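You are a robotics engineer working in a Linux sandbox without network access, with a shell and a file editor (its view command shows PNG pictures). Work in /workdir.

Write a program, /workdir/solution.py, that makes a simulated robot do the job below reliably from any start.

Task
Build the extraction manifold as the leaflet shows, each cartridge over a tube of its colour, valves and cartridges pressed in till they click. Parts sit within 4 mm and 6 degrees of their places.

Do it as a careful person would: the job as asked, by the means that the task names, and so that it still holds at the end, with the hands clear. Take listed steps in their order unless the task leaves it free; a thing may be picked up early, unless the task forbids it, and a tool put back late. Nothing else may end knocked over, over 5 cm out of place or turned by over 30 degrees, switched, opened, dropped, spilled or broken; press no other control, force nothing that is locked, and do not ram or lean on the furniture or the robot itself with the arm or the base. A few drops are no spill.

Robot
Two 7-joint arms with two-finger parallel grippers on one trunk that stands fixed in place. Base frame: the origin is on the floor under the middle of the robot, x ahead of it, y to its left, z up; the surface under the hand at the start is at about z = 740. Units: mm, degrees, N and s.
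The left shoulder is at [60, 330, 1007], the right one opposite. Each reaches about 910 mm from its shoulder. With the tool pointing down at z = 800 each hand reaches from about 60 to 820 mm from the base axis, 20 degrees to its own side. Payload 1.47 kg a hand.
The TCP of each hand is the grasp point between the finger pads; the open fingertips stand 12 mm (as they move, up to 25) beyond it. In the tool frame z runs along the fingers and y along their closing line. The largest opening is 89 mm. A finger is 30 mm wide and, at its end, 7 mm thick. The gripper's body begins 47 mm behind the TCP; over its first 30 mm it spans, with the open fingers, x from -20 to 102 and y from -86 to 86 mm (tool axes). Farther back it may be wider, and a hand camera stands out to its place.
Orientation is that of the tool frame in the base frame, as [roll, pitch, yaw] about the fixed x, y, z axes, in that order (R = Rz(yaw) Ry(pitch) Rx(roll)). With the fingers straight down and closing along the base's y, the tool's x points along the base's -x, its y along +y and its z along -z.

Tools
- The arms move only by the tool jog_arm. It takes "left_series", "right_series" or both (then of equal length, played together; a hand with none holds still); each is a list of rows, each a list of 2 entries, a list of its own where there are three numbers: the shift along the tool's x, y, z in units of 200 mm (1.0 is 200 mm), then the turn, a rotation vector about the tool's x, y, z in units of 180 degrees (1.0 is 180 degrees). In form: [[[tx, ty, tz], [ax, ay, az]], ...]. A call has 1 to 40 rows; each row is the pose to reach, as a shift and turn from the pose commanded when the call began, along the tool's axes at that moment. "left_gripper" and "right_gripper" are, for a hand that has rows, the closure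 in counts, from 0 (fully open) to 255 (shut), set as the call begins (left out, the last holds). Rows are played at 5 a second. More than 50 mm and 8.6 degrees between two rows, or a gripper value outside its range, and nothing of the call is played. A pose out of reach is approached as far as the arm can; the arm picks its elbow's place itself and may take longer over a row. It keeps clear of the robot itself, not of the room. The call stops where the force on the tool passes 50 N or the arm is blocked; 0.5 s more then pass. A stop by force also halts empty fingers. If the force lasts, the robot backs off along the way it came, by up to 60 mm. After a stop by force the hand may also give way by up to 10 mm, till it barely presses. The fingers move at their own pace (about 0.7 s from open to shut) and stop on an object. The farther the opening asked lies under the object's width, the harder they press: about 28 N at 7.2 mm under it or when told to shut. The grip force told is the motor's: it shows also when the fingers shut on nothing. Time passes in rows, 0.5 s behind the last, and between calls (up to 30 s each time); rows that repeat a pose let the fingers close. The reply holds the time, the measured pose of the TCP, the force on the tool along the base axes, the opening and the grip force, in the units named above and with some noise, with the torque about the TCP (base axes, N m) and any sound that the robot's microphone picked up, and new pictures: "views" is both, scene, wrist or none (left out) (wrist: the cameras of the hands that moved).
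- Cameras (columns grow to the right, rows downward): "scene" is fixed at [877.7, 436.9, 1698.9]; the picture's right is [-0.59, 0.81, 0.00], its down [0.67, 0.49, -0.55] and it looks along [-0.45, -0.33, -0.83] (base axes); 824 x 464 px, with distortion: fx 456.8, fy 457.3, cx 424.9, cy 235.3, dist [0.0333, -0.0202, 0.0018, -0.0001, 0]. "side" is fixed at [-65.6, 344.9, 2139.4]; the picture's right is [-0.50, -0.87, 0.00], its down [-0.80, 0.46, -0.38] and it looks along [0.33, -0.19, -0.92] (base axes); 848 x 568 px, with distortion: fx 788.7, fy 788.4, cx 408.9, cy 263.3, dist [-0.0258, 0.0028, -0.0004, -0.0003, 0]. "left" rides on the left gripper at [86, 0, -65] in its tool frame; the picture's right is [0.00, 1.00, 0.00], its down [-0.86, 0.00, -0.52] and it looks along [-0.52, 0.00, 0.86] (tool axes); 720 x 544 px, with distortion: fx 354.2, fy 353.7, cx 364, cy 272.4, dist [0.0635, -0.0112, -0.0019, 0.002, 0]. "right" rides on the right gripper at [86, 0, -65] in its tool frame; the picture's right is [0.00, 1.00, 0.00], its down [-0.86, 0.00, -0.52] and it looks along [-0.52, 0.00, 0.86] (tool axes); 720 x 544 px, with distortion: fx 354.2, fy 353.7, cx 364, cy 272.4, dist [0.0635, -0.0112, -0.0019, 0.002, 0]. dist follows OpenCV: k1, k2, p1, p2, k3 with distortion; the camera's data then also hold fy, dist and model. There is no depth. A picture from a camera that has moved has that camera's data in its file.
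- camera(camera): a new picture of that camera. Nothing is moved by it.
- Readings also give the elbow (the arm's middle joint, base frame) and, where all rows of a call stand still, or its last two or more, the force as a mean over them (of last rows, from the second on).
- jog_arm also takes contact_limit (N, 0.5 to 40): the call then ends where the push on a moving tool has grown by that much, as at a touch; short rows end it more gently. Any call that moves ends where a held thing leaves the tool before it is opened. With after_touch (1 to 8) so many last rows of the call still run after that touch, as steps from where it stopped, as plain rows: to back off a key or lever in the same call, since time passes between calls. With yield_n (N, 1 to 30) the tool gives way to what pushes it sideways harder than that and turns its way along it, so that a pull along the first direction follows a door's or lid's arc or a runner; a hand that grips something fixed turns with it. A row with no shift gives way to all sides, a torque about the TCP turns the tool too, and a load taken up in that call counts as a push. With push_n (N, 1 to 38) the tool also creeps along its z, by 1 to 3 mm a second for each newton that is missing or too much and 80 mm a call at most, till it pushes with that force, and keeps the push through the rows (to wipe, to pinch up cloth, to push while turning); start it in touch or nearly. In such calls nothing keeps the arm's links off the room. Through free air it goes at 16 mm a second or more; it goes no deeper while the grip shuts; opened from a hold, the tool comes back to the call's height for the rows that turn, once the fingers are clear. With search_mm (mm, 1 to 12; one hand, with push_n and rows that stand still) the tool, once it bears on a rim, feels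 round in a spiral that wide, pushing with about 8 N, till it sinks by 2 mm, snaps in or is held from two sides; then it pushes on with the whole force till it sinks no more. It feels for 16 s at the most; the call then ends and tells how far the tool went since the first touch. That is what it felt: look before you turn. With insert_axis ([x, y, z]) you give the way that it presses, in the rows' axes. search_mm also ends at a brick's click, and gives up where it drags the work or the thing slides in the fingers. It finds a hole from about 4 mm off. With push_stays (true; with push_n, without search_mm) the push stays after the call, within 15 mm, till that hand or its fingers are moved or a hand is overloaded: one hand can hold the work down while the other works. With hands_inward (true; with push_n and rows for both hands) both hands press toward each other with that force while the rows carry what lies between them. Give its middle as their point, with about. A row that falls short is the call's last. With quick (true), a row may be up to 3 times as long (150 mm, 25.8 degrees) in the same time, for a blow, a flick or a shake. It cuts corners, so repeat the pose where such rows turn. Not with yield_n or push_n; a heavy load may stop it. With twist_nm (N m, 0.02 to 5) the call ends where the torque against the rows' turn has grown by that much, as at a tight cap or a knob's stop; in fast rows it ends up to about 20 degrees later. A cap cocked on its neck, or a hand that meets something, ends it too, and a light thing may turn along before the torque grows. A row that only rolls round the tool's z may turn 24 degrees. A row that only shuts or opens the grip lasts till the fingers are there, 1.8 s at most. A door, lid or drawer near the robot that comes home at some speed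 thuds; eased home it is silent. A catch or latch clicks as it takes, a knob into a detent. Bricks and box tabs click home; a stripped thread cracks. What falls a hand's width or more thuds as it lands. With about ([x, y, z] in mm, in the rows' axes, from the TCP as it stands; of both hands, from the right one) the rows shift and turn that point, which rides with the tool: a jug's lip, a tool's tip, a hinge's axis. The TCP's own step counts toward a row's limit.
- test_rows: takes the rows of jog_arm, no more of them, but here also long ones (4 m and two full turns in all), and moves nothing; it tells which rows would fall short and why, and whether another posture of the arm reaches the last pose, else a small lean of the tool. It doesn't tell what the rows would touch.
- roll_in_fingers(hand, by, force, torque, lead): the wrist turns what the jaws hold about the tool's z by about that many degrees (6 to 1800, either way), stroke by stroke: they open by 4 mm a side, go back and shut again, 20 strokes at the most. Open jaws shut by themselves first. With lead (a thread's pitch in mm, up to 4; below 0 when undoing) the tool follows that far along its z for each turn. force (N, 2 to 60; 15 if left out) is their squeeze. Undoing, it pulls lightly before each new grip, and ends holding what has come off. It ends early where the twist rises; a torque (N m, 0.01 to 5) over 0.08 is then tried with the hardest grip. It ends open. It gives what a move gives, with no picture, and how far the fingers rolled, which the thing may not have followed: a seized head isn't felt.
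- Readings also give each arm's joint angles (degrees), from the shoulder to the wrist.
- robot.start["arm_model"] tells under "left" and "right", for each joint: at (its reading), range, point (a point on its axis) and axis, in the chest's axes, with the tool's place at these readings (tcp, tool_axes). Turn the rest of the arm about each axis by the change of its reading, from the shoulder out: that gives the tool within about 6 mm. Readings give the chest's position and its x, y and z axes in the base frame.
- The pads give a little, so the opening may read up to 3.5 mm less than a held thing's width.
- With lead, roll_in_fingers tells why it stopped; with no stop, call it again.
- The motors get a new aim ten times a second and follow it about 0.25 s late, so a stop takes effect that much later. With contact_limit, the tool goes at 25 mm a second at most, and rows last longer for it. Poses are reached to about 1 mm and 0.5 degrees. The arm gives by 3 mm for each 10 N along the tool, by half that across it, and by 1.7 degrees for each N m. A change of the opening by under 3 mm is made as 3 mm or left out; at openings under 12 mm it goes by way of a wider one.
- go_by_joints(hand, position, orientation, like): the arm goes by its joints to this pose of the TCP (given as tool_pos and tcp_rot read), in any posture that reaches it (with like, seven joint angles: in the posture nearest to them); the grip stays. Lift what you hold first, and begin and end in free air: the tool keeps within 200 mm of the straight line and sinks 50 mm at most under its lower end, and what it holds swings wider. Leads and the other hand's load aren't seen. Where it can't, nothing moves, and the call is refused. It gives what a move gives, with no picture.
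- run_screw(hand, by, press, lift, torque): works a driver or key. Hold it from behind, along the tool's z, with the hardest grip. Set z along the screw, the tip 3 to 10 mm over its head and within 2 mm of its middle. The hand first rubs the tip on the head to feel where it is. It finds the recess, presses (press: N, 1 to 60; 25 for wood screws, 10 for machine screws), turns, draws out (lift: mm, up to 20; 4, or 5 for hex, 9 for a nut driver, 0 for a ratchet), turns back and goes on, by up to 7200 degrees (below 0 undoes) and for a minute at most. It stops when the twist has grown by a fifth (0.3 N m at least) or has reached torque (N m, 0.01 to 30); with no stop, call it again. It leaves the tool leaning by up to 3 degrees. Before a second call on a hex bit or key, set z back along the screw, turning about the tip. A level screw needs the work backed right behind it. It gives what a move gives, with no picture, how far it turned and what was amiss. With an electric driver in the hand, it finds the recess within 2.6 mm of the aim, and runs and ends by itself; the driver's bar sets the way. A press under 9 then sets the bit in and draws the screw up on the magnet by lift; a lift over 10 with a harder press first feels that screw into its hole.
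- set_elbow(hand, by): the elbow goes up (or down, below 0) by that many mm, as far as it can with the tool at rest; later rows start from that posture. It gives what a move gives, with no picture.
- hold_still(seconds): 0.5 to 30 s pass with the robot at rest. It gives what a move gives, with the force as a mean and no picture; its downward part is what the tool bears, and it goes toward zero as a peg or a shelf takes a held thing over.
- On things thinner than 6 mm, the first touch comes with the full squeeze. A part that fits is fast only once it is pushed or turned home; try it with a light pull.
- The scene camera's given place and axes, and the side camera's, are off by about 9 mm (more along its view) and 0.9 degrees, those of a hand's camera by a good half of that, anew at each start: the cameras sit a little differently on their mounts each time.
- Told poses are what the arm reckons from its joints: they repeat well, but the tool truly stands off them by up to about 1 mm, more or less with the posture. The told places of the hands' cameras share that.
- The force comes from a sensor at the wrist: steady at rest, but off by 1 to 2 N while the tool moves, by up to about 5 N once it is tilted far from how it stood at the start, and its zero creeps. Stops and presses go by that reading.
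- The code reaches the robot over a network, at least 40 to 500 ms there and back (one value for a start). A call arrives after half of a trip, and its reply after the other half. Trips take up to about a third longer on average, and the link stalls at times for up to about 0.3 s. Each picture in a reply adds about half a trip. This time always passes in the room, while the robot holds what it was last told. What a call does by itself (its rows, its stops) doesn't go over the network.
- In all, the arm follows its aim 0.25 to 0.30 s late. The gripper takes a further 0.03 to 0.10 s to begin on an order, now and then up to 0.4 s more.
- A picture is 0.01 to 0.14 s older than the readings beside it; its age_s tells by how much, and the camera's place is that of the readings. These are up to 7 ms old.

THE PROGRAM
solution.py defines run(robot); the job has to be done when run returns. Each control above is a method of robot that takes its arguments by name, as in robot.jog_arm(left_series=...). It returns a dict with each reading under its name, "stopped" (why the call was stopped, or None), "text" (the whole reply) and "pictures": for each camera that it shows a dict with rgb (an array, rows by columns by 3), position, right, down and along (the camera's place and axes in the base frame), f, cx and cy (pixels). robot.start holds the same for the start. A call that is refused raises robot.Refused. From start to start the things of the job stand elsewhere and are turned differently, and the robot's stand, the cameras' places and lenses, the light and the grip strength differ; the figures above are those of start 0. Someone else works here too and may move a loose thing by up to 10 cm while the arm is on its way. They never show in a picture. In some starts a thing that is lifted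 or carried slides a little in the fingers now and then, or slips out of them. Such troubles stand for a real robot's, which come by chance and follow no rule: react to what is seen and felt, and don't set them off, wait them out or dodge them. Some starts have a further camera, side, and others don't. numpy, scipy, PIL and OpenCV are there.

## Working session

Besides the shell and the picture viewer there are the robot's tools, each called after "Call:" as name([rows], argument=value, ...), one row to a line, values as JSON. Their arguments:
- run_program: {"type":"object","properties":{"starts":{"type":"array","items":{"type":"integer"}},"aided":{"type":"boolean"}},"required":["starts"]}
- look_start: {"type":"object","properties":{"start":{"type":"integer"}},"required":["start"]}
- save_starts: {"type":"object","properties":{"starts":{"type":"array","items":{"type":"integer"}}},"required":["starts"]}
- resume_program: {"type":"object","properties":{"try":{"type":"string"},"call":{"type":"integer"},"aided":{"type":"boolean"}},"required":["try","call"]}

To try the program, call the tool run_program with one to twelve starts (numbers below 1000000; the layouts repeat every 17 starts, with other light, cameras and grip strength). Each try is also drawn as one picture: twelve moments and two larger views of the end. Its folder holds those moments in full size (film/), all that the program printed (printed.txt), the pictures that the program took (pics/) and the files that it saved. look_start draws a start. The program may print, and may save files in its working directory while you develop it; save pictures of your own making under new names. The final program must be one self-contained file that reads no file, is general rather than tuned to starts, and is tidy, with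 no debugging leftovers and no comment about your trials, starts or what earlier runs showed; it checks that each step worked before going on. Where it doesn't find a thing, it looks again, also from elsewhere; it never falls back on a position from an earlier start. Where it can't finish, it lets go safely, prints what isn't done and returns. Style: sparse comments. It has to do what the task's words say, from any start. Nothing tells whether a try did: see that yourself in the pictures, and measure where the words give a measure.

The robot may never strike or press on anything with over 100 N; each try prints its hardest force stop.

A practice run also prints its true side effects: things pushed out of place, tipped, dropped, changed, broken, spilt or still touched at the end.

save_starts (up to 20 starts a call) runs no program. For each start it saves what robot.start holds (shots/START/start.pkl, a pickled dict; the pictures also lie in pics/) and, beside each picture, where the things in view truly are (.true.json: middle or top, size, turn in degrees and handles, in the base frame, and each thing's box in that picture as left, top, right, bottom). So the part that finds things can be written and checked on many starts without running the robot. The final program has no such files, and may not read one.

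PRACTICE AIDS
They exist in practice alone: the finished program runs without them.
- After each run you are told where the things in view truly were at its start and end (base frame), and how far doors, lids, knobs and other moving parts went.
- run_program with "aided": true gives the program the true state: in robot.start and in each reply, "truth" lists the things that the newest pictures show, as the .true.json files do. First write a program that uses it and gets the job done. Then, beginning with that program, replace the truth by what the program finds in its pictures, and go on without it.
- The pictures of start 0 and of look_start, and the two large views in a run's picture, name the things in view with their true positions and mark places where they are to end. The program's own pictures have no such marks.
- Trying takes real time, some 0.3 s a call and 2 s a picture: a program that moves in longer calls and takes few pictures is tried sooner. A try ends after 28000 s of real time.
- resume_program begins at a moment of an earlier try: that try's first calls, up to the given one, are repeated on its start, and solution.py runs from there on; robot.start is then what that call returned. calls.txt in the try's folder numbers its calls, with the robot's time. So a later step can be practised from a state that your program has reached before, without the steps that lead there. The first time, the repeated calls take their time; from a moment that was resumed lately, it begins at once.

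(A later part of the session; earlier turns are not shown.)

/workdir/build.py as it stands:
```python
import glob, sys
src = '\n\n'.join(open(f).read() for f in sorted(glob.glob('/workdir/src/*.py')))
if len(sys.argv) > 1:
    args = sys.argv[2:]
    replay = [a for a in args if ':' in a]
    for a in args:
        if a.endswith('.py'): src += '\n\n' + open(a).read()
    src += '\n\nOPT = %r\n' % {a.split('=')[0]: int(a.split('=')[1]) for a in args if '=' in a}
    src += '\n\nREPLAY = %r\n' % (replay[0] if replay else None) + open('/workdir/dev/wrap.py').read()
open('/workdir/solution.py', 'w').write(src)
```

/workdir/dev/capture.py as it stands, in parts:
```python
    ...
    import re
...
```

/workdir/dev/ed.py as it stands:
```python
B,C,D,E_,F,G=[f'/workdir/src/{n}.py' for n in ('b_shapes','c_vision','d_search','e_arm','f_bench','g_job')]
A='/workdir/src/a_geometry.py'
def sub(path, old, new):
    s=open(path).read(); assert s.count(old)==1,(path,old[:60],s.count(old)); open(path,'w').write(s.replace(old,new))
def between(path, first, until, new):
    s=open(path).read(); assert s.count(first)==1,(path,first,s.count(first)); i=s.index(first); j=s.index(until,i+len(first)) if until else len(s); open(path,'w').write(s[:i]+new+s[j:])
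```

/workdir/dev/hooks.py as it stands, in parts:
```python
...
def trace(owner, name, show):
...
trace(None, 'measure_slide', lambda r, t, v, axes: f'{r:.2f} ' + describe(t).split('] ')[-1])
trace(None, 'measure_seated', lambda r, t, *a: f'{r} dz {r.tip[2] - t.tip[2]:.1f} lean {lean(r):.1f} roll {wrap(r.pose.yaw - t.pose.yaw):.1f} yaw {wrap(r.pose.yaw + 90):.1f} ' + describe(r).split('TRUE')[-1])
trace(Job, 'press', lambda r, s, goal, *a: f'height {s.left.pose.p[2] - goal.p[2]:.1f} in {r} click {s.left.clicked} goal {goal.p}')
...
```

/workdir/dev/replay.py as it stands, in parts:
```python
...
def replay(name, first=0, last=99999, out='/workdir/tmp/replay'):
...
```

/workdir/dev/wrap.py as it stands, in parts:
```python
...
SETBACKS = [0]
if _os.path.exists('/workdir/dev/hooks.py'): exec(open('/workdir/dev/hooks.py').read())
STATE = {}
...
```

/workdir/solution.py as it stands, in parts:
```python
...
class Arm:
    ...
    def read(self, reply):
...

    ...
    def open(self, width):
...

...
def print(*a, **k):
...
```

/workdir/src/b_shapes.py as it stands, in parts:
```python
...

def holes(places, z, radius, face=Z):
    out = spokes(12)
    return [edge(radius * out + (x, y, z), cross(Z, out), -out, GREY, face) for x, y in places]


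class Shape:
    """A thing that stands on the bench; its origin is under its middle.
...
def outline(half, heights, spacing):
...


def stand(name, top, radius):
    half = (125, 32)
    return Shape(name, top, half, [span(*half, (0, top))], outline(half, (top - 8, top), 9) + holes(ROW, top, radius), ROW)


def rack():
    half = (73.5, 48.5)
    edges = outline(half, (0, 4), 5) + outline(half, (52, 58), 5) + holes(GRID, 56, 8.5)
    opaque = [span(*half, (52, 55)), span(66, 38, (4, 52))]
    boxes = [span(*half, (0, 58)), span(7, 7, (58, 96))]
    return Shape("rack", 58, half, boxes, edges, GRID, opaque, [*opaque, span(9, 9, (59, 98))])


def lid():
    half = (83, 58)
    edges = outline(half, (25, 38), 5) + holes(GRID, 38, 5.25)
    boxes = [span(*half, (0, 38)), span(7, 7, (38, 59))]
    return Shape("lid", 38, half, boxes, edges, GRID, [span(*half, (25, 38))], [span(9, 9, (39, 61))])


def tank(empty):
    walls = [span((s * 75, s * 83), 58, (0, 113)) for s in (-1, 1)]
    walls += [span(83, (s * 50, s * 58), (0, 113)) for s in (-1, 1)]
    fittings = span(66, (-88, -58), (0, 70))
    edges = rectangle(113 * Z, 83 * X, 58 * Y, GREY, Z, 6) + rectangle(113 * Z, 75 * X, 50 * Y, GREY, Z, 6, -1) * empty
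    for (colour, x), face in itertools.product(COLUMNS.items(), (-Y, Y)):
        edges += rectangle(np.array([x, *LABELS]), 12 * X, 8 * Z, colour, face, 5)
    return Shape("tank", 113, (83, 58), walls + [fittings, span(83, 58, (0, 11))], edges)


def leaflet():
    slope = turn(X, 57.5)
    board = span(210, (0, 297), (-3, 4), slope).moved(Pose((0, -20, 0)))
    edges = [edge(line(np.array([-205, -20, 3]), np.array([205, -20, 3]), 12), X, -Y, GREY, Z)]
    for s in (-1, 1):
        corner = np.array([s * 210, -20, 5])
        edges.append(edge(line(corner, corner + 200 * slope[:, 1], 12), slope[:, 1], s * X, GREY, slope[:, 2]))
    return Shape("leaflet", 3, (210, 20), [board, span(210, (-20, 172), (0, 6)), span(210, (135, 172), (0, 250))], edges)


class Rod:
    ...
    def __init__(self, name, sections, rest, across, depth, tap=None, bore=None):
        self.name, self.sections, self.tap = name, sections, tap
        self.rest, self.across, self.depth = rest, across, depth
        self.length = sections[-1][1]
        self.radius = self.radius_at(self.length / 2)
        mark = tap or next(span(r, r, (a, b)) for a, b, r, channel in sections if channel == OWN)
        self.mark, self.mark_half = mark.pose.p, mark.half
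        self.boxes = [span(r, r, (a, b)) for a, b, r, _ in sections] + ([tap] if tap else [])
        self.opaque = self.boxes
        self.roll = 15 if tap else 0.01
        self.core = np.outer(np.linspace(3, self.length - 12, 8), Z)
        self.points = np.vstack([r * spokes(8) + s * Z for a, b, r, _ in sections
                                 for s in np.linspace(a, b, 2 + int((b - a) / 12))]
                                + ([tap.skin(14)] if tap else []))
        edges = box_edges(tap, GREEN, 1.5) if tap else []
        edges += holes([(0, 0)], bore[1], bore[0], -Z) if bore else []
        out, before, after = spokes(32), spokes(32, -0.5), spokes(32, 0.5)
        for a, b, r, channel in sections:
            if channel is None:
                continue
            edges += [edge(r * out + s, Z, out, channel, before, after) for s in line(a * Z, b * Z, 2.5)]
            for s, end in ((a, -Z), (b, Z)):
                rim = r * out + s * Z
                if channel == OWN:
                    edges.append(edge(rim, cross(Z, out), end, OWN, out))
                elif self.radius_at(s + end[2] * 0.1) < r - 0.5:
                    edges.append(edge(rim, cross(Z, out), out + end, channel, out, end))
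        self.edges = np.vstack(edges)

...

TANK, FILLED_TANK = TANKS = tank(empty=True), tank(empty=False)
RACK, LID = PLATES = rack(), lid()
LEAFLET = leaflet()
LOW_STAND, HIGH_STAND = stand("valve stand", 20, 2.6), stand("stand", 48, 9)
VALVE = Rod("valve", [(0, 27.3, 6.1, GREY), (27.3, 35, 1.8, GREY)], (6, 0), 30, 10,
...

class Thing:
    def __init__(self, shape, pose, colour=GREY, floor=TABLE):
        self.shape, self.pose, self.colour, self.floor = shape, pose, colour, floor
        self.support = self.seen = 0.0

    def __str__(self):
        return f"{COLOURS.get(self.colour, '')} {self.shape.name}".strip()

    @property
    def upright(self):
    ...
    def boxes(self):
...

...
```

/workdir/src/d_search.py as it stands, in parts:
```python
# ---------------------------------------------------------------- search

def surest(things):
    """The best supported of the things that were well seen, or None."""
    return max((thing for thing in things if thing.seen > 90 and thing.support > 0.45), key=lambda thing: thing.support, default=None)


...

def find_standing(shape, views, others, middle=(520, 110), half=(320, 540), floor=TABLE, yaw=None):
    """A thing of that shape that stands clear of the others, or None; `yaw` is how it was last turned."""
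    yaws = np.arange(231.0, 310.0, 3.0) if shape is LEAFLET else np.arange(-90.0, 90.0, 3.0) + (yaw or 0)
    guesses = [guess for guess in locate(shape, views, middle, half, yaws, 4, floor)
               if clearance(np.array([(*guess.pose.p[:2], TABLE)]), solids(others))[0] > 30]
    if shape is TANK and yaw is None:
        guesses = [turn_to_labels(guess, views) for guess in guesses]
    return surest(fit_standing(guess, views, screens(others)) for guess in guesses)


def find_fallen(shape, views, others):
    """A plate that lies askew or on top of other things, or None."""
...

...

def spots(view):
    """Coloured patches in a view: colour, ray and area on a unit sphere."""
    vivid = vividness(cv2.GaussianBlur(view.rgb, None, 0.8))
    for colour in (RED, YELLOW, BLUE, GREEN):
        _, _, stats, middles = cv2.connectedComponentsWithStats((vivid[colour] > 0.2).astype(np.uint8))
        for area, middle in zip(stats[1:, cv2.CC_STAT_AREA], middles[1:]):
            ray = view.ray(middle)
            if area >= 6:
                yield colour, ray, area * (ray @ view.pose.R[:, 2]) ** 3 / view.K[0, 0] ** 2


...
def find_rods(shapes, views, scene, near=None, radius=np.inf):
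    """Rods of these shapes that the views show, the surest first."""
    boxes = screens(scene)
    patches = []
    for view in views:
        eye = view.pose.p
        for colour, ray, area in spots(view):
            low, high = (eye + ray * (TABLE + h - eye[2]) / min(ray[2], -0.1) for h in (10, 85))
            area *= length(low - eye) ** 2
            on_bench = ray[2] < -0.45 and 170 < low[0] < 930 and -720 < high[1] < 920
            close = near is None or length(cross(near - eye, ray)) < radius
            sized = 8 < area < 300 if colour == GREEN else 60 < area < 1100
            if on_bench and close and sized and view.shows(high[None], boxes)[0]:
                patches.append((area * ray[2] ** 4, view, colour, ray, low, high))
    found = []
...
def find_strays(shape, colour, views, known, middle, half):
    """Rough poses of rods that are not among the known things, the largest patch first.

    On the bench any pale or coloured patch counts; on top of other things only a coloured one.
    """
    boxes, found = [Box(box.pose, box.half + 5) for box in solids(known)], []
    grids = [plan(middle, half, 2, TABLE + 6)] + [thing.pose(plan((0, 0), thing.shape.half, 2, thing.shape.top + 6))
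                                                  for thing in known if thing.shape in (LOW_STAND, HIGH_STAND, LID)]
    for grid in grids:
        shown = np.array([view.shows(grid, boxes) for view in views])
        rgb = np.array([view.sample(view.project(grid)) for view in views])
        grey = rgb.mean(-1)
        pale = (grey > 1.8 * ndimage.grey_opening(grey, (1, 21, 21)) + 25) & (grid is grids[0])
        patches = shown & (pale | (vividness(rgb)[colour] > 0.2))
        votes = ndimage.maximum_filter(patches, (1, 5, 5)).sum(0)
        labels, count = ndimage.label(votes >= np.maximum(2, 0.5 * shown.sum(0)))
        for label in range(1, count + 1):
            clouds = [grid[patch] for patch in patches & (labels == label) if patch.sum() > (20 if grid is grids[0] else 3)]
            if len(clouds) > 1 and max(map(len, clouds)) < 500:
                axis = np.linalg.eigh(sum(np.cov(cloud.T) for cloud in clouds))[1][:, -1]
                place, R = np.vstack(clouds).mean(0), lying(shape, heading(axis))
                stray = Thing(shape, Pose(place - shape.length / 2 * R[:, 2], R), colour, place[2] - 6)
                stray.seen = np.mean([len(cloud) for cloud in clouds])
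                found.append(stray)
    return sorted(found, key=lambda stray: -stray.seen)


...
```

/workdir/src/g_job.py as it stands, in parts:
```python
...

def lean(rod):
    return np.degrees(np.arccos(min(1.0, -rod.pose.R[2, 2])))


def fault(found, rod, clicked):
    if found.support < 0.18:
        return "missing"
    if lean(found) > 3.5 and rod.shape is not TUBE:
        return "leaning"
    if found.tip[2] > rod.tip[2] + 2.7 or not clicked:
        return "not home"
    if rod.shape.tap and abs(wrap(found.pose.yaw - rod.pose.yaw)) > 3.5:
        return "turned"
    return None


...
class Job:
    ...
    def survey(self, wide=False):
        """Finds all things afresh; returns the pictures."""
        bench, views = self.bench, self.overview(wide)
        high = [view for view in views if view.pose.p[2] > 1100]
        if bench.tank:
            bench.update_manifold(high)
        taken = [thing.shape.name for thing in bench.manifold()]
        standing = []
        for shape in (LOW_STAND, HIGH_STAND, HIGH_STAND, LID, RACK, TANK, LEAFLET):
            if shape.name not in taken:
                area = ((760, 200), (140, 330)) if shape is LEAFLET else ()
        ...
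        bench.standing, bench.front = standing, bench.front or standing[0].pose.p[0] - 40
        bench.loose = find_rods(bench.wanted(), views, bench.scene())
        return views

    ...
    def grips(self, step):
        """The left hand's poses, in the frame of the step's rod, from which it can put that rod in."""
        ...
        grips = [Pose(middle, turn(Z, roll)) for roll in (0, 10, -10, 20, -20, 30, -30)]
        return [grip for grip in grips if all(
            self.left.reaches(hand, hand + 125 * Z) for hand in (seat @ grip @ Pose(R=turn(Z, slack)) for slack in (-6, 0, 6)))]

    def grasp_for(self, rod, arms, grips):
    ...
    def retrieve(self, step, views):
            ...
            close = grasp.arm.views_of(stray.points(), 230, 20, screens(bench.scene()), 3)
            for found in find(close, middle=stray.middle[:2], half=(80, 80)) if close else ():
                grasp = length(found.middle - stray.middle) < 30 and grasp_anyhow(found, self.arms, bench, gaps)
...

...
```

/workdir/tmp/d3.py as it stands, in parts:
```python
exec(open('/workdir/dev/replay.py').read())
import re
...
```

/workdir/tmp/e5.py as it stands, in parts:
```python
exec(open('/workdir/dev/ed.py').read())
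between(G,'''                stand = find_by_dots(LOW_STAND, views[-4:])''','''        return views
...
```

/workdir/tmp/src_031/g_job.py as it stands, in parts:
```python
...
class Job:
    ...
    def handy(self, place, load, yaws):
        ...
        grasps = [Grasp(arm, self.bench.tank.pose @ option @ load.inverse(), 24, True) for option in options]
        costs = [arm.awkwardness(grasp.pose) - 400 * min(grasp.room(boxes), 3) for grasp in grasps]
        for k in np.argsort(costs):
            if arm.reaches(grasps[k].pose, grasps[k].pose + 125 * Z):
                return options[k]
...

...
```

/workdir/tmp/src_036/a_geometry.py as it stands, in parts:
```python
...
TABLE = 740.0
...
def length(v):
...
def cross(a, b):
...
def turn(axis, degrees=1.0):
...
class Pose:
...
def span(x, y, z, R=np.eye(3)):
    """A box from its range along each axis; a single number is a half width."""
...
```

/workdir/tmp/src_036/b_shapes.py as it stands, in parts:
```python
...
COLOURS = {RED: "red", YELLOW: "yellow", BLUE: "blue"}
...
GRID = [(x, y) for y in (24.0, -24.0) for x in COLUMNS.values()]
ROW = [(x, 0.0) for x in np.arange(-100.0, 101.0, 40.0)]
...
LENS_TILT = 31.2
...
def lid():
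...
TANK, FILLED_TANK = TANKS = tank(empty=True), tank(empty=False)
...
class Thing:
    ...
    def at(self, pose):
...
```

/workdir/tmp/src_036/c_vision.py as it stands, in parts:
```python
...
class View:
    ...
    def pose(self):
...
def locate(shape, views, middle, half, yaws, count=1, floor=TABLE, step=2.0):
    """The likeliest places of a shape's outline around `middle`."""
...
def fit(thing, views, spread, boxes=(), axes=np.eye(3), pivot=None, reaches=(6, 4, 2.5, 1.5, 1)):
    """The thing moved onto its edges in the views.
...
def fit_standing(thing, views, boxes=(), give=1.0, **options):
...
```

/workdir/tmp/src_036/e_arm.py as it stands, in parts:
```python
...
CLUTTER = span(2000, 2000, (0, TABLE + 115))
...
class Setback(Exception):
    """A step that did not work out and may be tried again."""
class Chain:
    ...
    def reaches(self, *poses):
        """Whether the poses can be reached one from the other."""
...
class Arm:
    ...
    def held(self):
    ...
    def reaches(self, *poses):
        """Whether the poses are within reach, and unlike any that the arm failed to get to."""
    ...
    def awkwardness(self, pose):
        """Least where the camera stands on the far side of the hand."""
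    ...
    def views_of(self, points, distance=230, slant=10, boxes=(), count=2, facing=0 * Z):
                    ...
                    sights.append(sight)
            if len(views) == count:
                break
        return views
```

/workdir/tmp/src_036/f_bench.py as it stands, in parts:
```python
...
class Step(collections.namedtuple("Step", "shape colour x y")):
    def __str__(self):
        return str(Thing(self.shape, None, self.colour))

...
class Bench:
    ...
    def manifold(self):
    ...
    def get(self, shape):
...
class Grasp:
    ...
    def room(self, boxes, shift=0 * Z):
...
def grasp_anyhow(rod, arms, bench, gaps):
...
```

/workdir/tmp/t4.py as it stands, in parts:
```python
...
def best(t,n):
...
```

```bash
cd /workdir && awk 'length>120{print FILENAME":"FNR": "$0}' src/*.py; python3 build.py && python3 -m pyflakes solution.py 2>&1 | head; python3 - <<'EOF'
import ast,re
src=open('/workdir/solution.py').read(); t=ast.parse(src)
names=[n.name for n in ast.walk(t) if isinstance(n,(ast.FunctionDef,ast.ClassDef))]
names+=[x.id for n in t.body if isinstance(n,ast.Assign) for tg in n.targets for x in ast.walk(tg) if isinstance(x,ast.Name)]
names+=[x.attr for x in ast.walk(t) if isinstance(x,ast.Attribute) and isinstance(x.ctx,ast.Store)]
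for n in sorted(set(names)):
    if len(re.findall(r'\b'+n+r'\b',src))<2 and not n.startswith('__'): print('unused',n)
for f in ast.walk(t):
    if isinstance(f,ast.FunctionDef):
        used={x.id for x in ast.walk(f) if isinstance(x,ast.Name) and isinstance(x.ctx,ast.Load)}
        st={x.id for x in ast.walk(f) if isinstance(x,ast.Name) and isinstance(x.ctx,ast.Store)}|{a.arg for a in f.args.args}
        u=st-used-{'_','self'}
        if u: print(f.name,'unused locals',u)
        top={n.name for n in t.body if isinstance(n,ast.FunctionDef)}
        if st&top: print(f.name,'shadows',st&top)
EOF
```

```text
src/b_shapes.py:77:     return Shape(name, top, half, [span(*half, (0, top))], outline(half, (top - 8, top), 9) + holes(ROW, top, radius), ROW)
src/b_shapes.py:112:     return Shape("leaflet", 3, (210, 20), [board, span(210, (-20, 172), (0, 6)), span(210, (135, 172), (0, 250))], edges)
src/c_vision.py:198:             here, = locate(thing.shape, [view], thing.pose.p[:2], (26, 26), thing.pose.yaw + np.arange(-4, 5, 2), floor=floor)
src/d_search.py:5:     return max((thing for thing in things if thing.seen > 90 and thing.support > 0.45), key=lambda thing: thing.support, default=None)
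src/d_search.py:32:                   for guess in locate(shape, views, (520, 110), (320, 540), np.arange(0.0, 180.0, 4.0), 4, TABLE + height))
src/d_search.py:71:     s, r, channel = np.array([(s, r, channel) for a, b, r, channel in shape.sections if b - a > 5 and channel is not None
src/d_search.py:75:     mark = places + (shape.mark + np.outer((2 - half, 0, half - 2, -half - 2.5, half + 2.5), Z)) @ axes.transpose(0, 2, 1)
src/d_search.py:107:     good = [pose for pose, score in zip(poses, scores) if score > scores.max() - 0.03 and np.trace(pose.R.T @ best.R) > 2.7]
src/d_search.py:183:         if any(rod.colour == colour and rod.support > 0.55 and length(cross(rod.mark - eye, ray)) < 12 for rod in found):
src/d_search.py:218:             clouds = [grid[patch] for patch in patches & (labels == label) if patch.sum() > (20 if grid is grids[0] else 3)]
src/d_search.py:245:         return fit(rod.at(pose), views, (*spread, rod.shape.roll), boxes, axes, pose(rod.shape.length * Z), (3, 2, 1.5, 1, 0.7))
src/d_search.py:277:     found = fit(Thing(mark, rod.pose, rod.colour), [view], (2, 0.1, 2, 0.1, 1, mark.roll), (), axes, reaches=(5, 3, 2, 1))
src/e_arm.py:175:         return [CLUTTER, *self.bench.boxes(), *self.other.boxes(), *(self.other.held().boxes() if self.other.load else [])]
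src/f_bench.py:130:             cost = (0.15 * abs(skew)) ** 2 + 0.3 * abs(lean) + (0.4 + 0.3 * lengthwise) * abs(aside) + 3 * lengthwise + gaps[0] - gap
src/g_job.py:9: OVER_LID = *((150, yaw, LENS_TILT) for yaw in (180, 120, 60, 0, -60, -120)), (230, 180, 0), (230, 90, LENS_TILT), (230, -90, LENS_TILT)
src/g_job.py:210:         costs = np.abs(yaws) if strict else [arm.awkwardness(grasp.pose) - 400 * min(grasp.room(boxes), 3) for grasp in grasps]
src/g_job.py:321:             self.left.reaches(hand, hand + 125 * Z) for hand in (seat @ grip @ Pose(R=turn(Z, slack)) for slack in (-6, 0, 6)))]
src/g_job.py:335:             grasp = sum(length(stray.middle - tried) < 20 for tried in bench.tried) < 3 and grasp_anyhow(stray, self.arms, bench, gaps)
src/g_job.py:396:         grip = next((pose for pose in (rod.pose @ grip for grip in grips) if left.reaches(pose @ Pose(-45 * Z), pose)), None)
src/g_job.py:441:         """Presses down until it clicks or nothing gives. A tip that is to enter a hole has to give early; tells whether it did."""
src/g_job.py:476:         rack.pose = fit_standing(rack, [view], bench.tank.boxes()[:4] + arm.held().boxes(), reaches=(4, 3, 2, 1.5, 1)).pose
src/g_job.py:561:         grip = next((found.pose @ grip for grip in self.grips(step) if arm.reaches(seat @ grip, found.pose @ grip)), None)
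python3.13: No module named pyflakes
unused run
downward shadows {'lean'}
turn_to_labels shadows {'tank'}
rod_guesses shadows {'stand'}
pinch shadows {'lean'}
pinches shadows {'lean'}
free_spots shadows {'spots'}
sight_stand shadows {'stand'}
sight_lid shadows {'lid'}
survey shadows {'standing'}
inspect_rod shadows {'stand'}
lay_down shadows {'spots'}
stand_up shadows {'stand', 'holes'}
offer shadows {'spots'}
put_tube shadows {'rack'}
```

```bash
cd /workdir && cp -r src tmp/src_pre_tidy && cat > tmp/e.py <<'EOF'
exec(open('/workdir/dev/ed.py').read())
# shapes
sub(B,'def stand(name, top, radius):','def stand_shape(name, top, radius):')
sub(B,'''    return Shape(name, top, half, [span(*half, (0, top))], outline(half, (top - 8, top), 9) + holes(ROW, top, radius), ROW)''',
'''    edges = outline(half, (top - 8, top), 9) + hole_edges(ROW, top, radius)
    return Shape(name, top, half, [span(*half, (0, top))], edges, ROW)''')
sub(B,'def rack():','def rack_shape():'); sub(B,'def lid():','def lid_shape():'); sub(B,'def tank(empty):','def tank_shape(empty):'); sub(B,'def leaflet():','def leaflet_shape():')
sub(B,'def holes(','def hole_edges('); sub(B,'holes(GRID, 56','hole_edges(GRID, 56'); sub(B,'holes(GRID, 38','hole_edges(GRID, 38'); sub(B,'+= holes([(0, 0)]','+= hole_edges([(0, 0)]')
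sub(B,'''    return Shape("leaflet", 3, (210, 20), [board, span(210, (-20, 172), (0, 6)), span(210, (135, 172), (0, 250))], edges)''',
'''    foot, prop = span(210, (-20, 172), (0, 6)), span(210, (135, 172), (0, 250))
    return Shape("leaflet", 3, (210, 20), [board, foot, prop], edges)''')
sub(B,'''tank(empty=True), tank(empty=False)
RACK, LID = PLATES = rack(), lid()
LEAFLET = leaflet()
LOW_STAND, HIGH_STAND = stand("valve stand", 20, 2.6), stand("stand", 48, 9)''','''tank_shape(empty=True), tank_shape(empty=False)
RACK, LID = PLATES = rack_shape(), lid_shape()
LEAFLET = leaflet_shape()
LOW_STAND, HIGH_STAND = stand_shape("valve stand", 20, 2.6), stand_shape("stand", 48, 9)''')
sub(B,'''class Thing:
''','''def name_of(part):
    return f"{COLOURS.get(part.colour, '')} {part.shape.name}".strip()


class Thing:
''')
sub(B,'''        return f"{COLOURS.get(self.colour, '')} {self.shape.name}".strip()
''','''        return name_of(self)
''')
sub(F,'return str(Thing(self.shape, None, self.colour))','return name_of(self)')
# vision
sub(C,'''            here, = locate(thing.shape, [view], thing.pose.p[:2], (26, 26), thing.pose.yaw + np.arange(-4, 5, 2), floor=floor)
''','''            yaws = thing.pose.yaw + np.arange(-4, 5, 2)
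            here, = locate(thing.shape, [view], thing.pose.p[:2], (26, 26), yaws, floor=floor)
''')
# search
sub(D,'''# ---------------------------------------------------------------- search

''','''# ---------------------------------------------------------------- search

BENCH_AREA, LEAFLET_AREA = ((520, 110), (320, 540)), ((760, 200), (140, 330))


''')
sub(D,'''    return max((thing for thing in things if thing.seen > 90 and thing.support > 0.45), key=lambda thing: thing.support, default=None)''',
'''    good = [thing for thing in things if thing.seen > 90 and thing.support > 0.45]
    return max(good, key=lambda thing: thing.support, default=None)''')
sub(D,'def find_standing(shape, views, others, middle=(520, 110), half=(320, 540), floor=TABLE, yaw=None):','def find_standing(shape, views, others, middle, half, floor=TABLE, yaw=None):')
sub(D,'locate(shape, views, (520, 110), (320, 540), np.arange(0.0, 180.0, 4.0), 4, TABLE + height))','locate(shape, views, *BENCH_AREA, np.arange(0.0, 180.0, 4.0), 4, TABLE + height))')
sub(D,'def spots(view):','def colour_patches(view):'); sub(D,'in spots(view):','in colour_patches(view):')
sub(D,'''    """Coloured patches in a view: colour, ray and area on a unit sphere."""''','''    """Colour, ray and area on a unit sphere of each coloured patch."""''')
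sub(D,'''    s, r, channel = np.array([(s, r, channel) for a, b, r, channel in shape.sections if b - a > 5 and channel is not None
''','''    s, r, channel = np.array([(s, r, channel) for a, b, r, channel in shape.sections
                              if b - a > 5 and channel is not None
''')
sub(D,'''    mark = places + (shape.mark + np.outer((2 - half, 0, half - 2, -half - 2.5, half + 2.5), Z)) @ axes.transpose(0, 2, 1)
''','''    on_and_off = shape.mark + np.outer((2 - half, 0, half - 2, -half - 2.5, half + 2.5), Z)
    mark = places + on_and_off @ axes.transpose(0, 2, 1)
''')
sub(D,'''    good = [pose for pose, score in zip(poses, scores) if score > scores.max() - 0.03 and np.trace(pose.R.T @ best.R) > 2.7]''',
'''    good = [pose for pose, score in zip(poses, scores)
            if score > scores.max() - 0.03 and np.trace(pose.R.T @ best.R) > 2.7]''')
sub(D,'''        if any(rod.colour == colour and rod.support > 0.55 and length(cross(rod.mark - eye, ray)) < 12 for rod in found):
''','''        if any(length(cross(rod.mark - eye, ray)) < 12 for rod in found if rod.colour == colour and rod.support > 0.55):
''')
sub(D,'''        for label in range(1, count + 1):
            clouds = [grid[patch] for patch in patches & (labels == label) if patch.sum() > (20 if grid is grids[0] else 3)]
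''','''        least = 20 if grid is grids[0] else 3
        for label in range(1, count + 1):
            clouds = [grid[patch] for patch in patches & (labels == label) if patch.sum() > least]
''')
sub(D,'''        return fit(rod.at(pose), views, (*spread, rod.shape.roll), boxes, axes, pose(rod.shape.length * Z), (3, 2, 1.5, 1, 0.7))
''','''        guess = rod.at(pose)
        return fit(guess, views, (*spread, rod.shape.roll), boxes, axes, guess.tip, (3, 2, 1.5, 1, 0.7))
''')
sub(D,'''    found = fit(Thing(mark, rod.pose, rod.colour), [view], (2, 0.1, 2, 0.1, 1, mark.roll), (), axes, reaches=(5, 3, 2, 1))
''','''    guess = Thing(mark, rod.pose, rod.colour)
    found = fit(guess, [view], (2, 0.1, 2, 0.1, 1, mark.roll), axes=axes, reaches=(5, 3, 2, 1))
''')
# arms
sub(E_,'''        return [CLUTTER, *self.bench.boxes(), *self.other.boxes(), *(self.other.held().boxes() if self.other.load else [])]
''','''        carried = self.other.held().boxes() if self.other.load else []
        return [CLUTTER, *self.bench.boxes(), *self.other.boxes(), *carried]
''')
sub(E_,'''            if len(views) == count:
                break
        return views''','''            if len(views) == count:
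                break
        if not views:
            raise Setback(f"the {self.side} camera found no free viewpoint")
        return views''')
sub(F,'''            cost = (0.15 * abs(skew)) ** 2 + 0.3 * abs(lean) + (0.4 + 0.3 * lengthwise) * abs(aside) + 3 * lengthwise + gaps[0] - gap
''','''            cost = (0.15 * skew) ** 2 + 0.3 * abs(lean) + 0.4 * abs(aside) + gaps[0] - gap
            cost += lengthwise * (3 + 0.3 * abs(aside))
''')
# job
sub(G,'''OVER_LID = *((150, yaw, LENS_TILT) for yaw in (180, 120, 60, 0, -60, -120)), (230, 180, 0), (230, 90, LENS_TILT), (230, -90, LENS_TILT)
''','''OVER_LID = (*((150, yaw, LENS_TILT) for yaw in (180, 120, 60, 0, -60, -120)),
            (230, 180, 0), (230, 90, LENS_TILT), (230, -90, LENS_TILT))
''')
sub(G,'def lean(rod):','def tilt_of(rod):'); sub(G,'if lean(found) > 3.5','if tilt_of(found) > 3.5')
between(G,'        standing = []\n','        bench.loose = find_rods(','''        things = []
        for shape in (LOW_STAND, HIGH_STAND, HIGH_STAND, LID, RACK, TANK, LEAFLET):
            if shape.name not in taken:
                others = things + bench.manifold()
                thing = find_standing(shape, high, others, *(LEAFLET_AREA if shape is LEAFLET else BENCH_AREA))
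                if not thing and shape in PLATES:
                    thing = find_fallen(shape, high, others)
                elif not thing:
                    thing = next((old for old in bench.standing if old.shape is shape
                                  and all(length(old.pose.p - new.pose.p) > 50 for new in things)), None)
                if not thing:
                    raise Setback(f"the {shape.name} is not to be seen")
                things.append(thing)
        bench.standing = [thing for thing in things if thing.shape is not TANK]
        bench.tank = bench.tank or next(thing for thing in things if thing.shape is TANK)
        bench.front = bench.front or bench.get(LOW_STAND).pose.p[0] - 40
''')
sub(G,'''        costs = np.abs(yaws) if strict else [arm.awkwardness(grasp.pose) - 400 * min(grasp.room(boxes), 3) for grasp in grasps]
        for k in np.argsort(costs):
''','''        costs = [arm.awkwardness(grasp.pose) - 400 * min(grasp.room(boxes), 3) for grasp in grasps]
        for k in np.argsort(np.abs(yaws) if strict else costs):
''')
sub(G,'''        return [grip for grip in grips if all(
            self.left.reaches(hand, hand + 125 * Z) for hand in (seat @ grip @ Pose(R=turn(Z, slack)) for slack in (-6, 0, 6)))]
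''','''        slacks = [Pose(R=turn(Z, slack)) for slack in (-6, 0, 6)]
        return [grip for grip in grips
                if all(self.left.reaches(hand, hand + 125 * Z) for hand in (seat @ grip @ slack for slack in slacks))]
''')
sub(G,'''            grasp = sum(length(stray.middle - tried) < 20 for tried in bench.tried) < 3 and grasp_anyhow(stray, self.arms, bench, gaps)
''','''            tries = sum(length(stray.middle - tried) < 20 for tried in bench.tried)
            grasp = tries < 3 and grasp_anyhow(stray, self.arms, bench, gaps)
''')
sub(G,"half=(80, 80)) if close else ():","half=(80, 80)):")
sub(G,'''        grip = next((pose for pose in (rod.pose @ grip for grip in grips) if left.reaches(pose @ Pose(-45 * Z), pose)), None)
''','''        hands = [rod.pose @ grip for grip in grips]
        grip = next((hand for hand in hands if left.reaches(hand @ Pose(-45 * Z), hand)), None)
''')
sub(G,'''        """Presses down until it clicks or nothing gives. A tip that is to enter a hole has to give early; tells whether it did."""
''','''        """Presses down until it clicks or nothing gives; false if a tip that is to enter a hole bears on the rim."""
''')
sub(G,'''        rack.pose = fit_standing(rack, [view], bench.tank.boxes()[:4] + arm.held().boxes(), reaches=(4, 3, 2, 1.5, 1)).pose
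''','''        in_front = bench.tank.boxes()[:4] + arm.held().boxes()
        rack.pose = fit_standing(rack, [view], in_front, reaches=(4, 3, 2, 1.5, 1)).pose
''')
sub(G,'''        grip = next((found.pose @ grip for grip in self.grips(step) if arm.reaches(seat @ grip, found.pose @ grip)), None)
''','''        hands = (found.pose @ grip for grip in self.grips(step) if arm.reaches(seat @ grip, found.pose @ grip))
        grip = next(hands, None)
''')
sub('/workdir/dev/hooks.py','lean {lean(r):.1f}','lean {tilt_of(r):.1f}')
EOF
python3 tmp/e.py && awk 'length>120{print FILENAME":"FNR": "$0}' src/*.py; python3 build.py && python3 -c "import solution" && grep -n "GIVE_\|\.grasp\b" src/*.py | head -20; rm -rf __pycache__
```

```text
src/e_arm.py:4:GIVE_ALONG, GIVE_ACROSS, GIVE_OUTWARD = 0.3, 0.15, 0.2
src/e_arm.py:78:        self.load, self.grasp, self.clicked, self.barred = None, None, False, []
src/g_job.py:171:        arm.grasp = grasp
src/g_job.py:226:        bench, grasp, plate = self.bench, arm.grasp, arm.load.shape in PLATES
src/g_job.py:440:        aside = (goal.p - arm.pose.p + GIVE_ACROSS * force) * (1, 1, 0) - GIVE_OUTWARD * more * outward
src/g_job.py:441:        arm.nudge(aside - GIVE_ALONG * more * Z, 0.7 * rotvec(goal.R @ arm.pose.R.T), rest=1)
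```

```bash
cd /workdir && cat > tmp/d4.py <<'EOF'
exec(open('/workdir/dev/replay.py').read())
t0=time.time(); job=replay('036_start70'); print('parts',len(job.bench.parts),'calls',CALLS[0],'of',max(job.T),time.time()-t0)
EOF
timeout 560 python3 tmp/d4.py; tail -5 tmp/replay/log.txt | cut -c1-200
```

```text
parts 20 calls 897 of 898 189.84152913093567
  # measure_seated blue cartridge dz 0.3 lean 0.2 roll -0.0 yaw 93.2 blue cartridge [499.1 292.5 922.6] ax [-0.0, -0.0, -1.0] x [1.0, 0.06, -0.0] sup 0.73/344
  # measure_seated red cartridge dz 0.2 lean 0.1 roll 0.0 yaw 93.2 red cartridge [552.2 203.4 922.6] ax [-0.0, -0.0, -1.0] x [1.0, 0.06, -0.0] sup 0.69/343
  # measure_seated yellow cartridge dz 0.3 lean 0.2 roll -0.0 yaw 93.2 yellow cartridge [549.7 249.3 922.6] ax [-0.0, -0.0, -1.0] x [1.0, 0.06, -0.0] sup 0.67/347
  # measure_seated blue cartridge dz 0.1 lean 0.8 roll -0.0 yaw 93.2 blue cartridge [547.6 295.4 922.3] ax [-0.01, -0.01, -1.0] x [1.0, 0.06, -0.01] sup 0.67/333
>>> parts 20 calls 897 of 898 189.84152913093567
```

```bash
cd /workdir && python3 build.py && rm -rf tmp/src_037 && cp -r src tmp/src_037 && wc solution.py && grep -n "open(\|pickle\|truth" solution.py
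```

```text
 2017 11422 92936 solution.py
1076:    def open(self, width):
1562:        arm.open(min(arm.width + spread, 89))
1768:        right.open(right.width + 24)
1937:        arm.open(30)
1947:                arm.open(min(max(arm.width, 24) + 6, 89))
1949:            right.open(right.width + 24)
```

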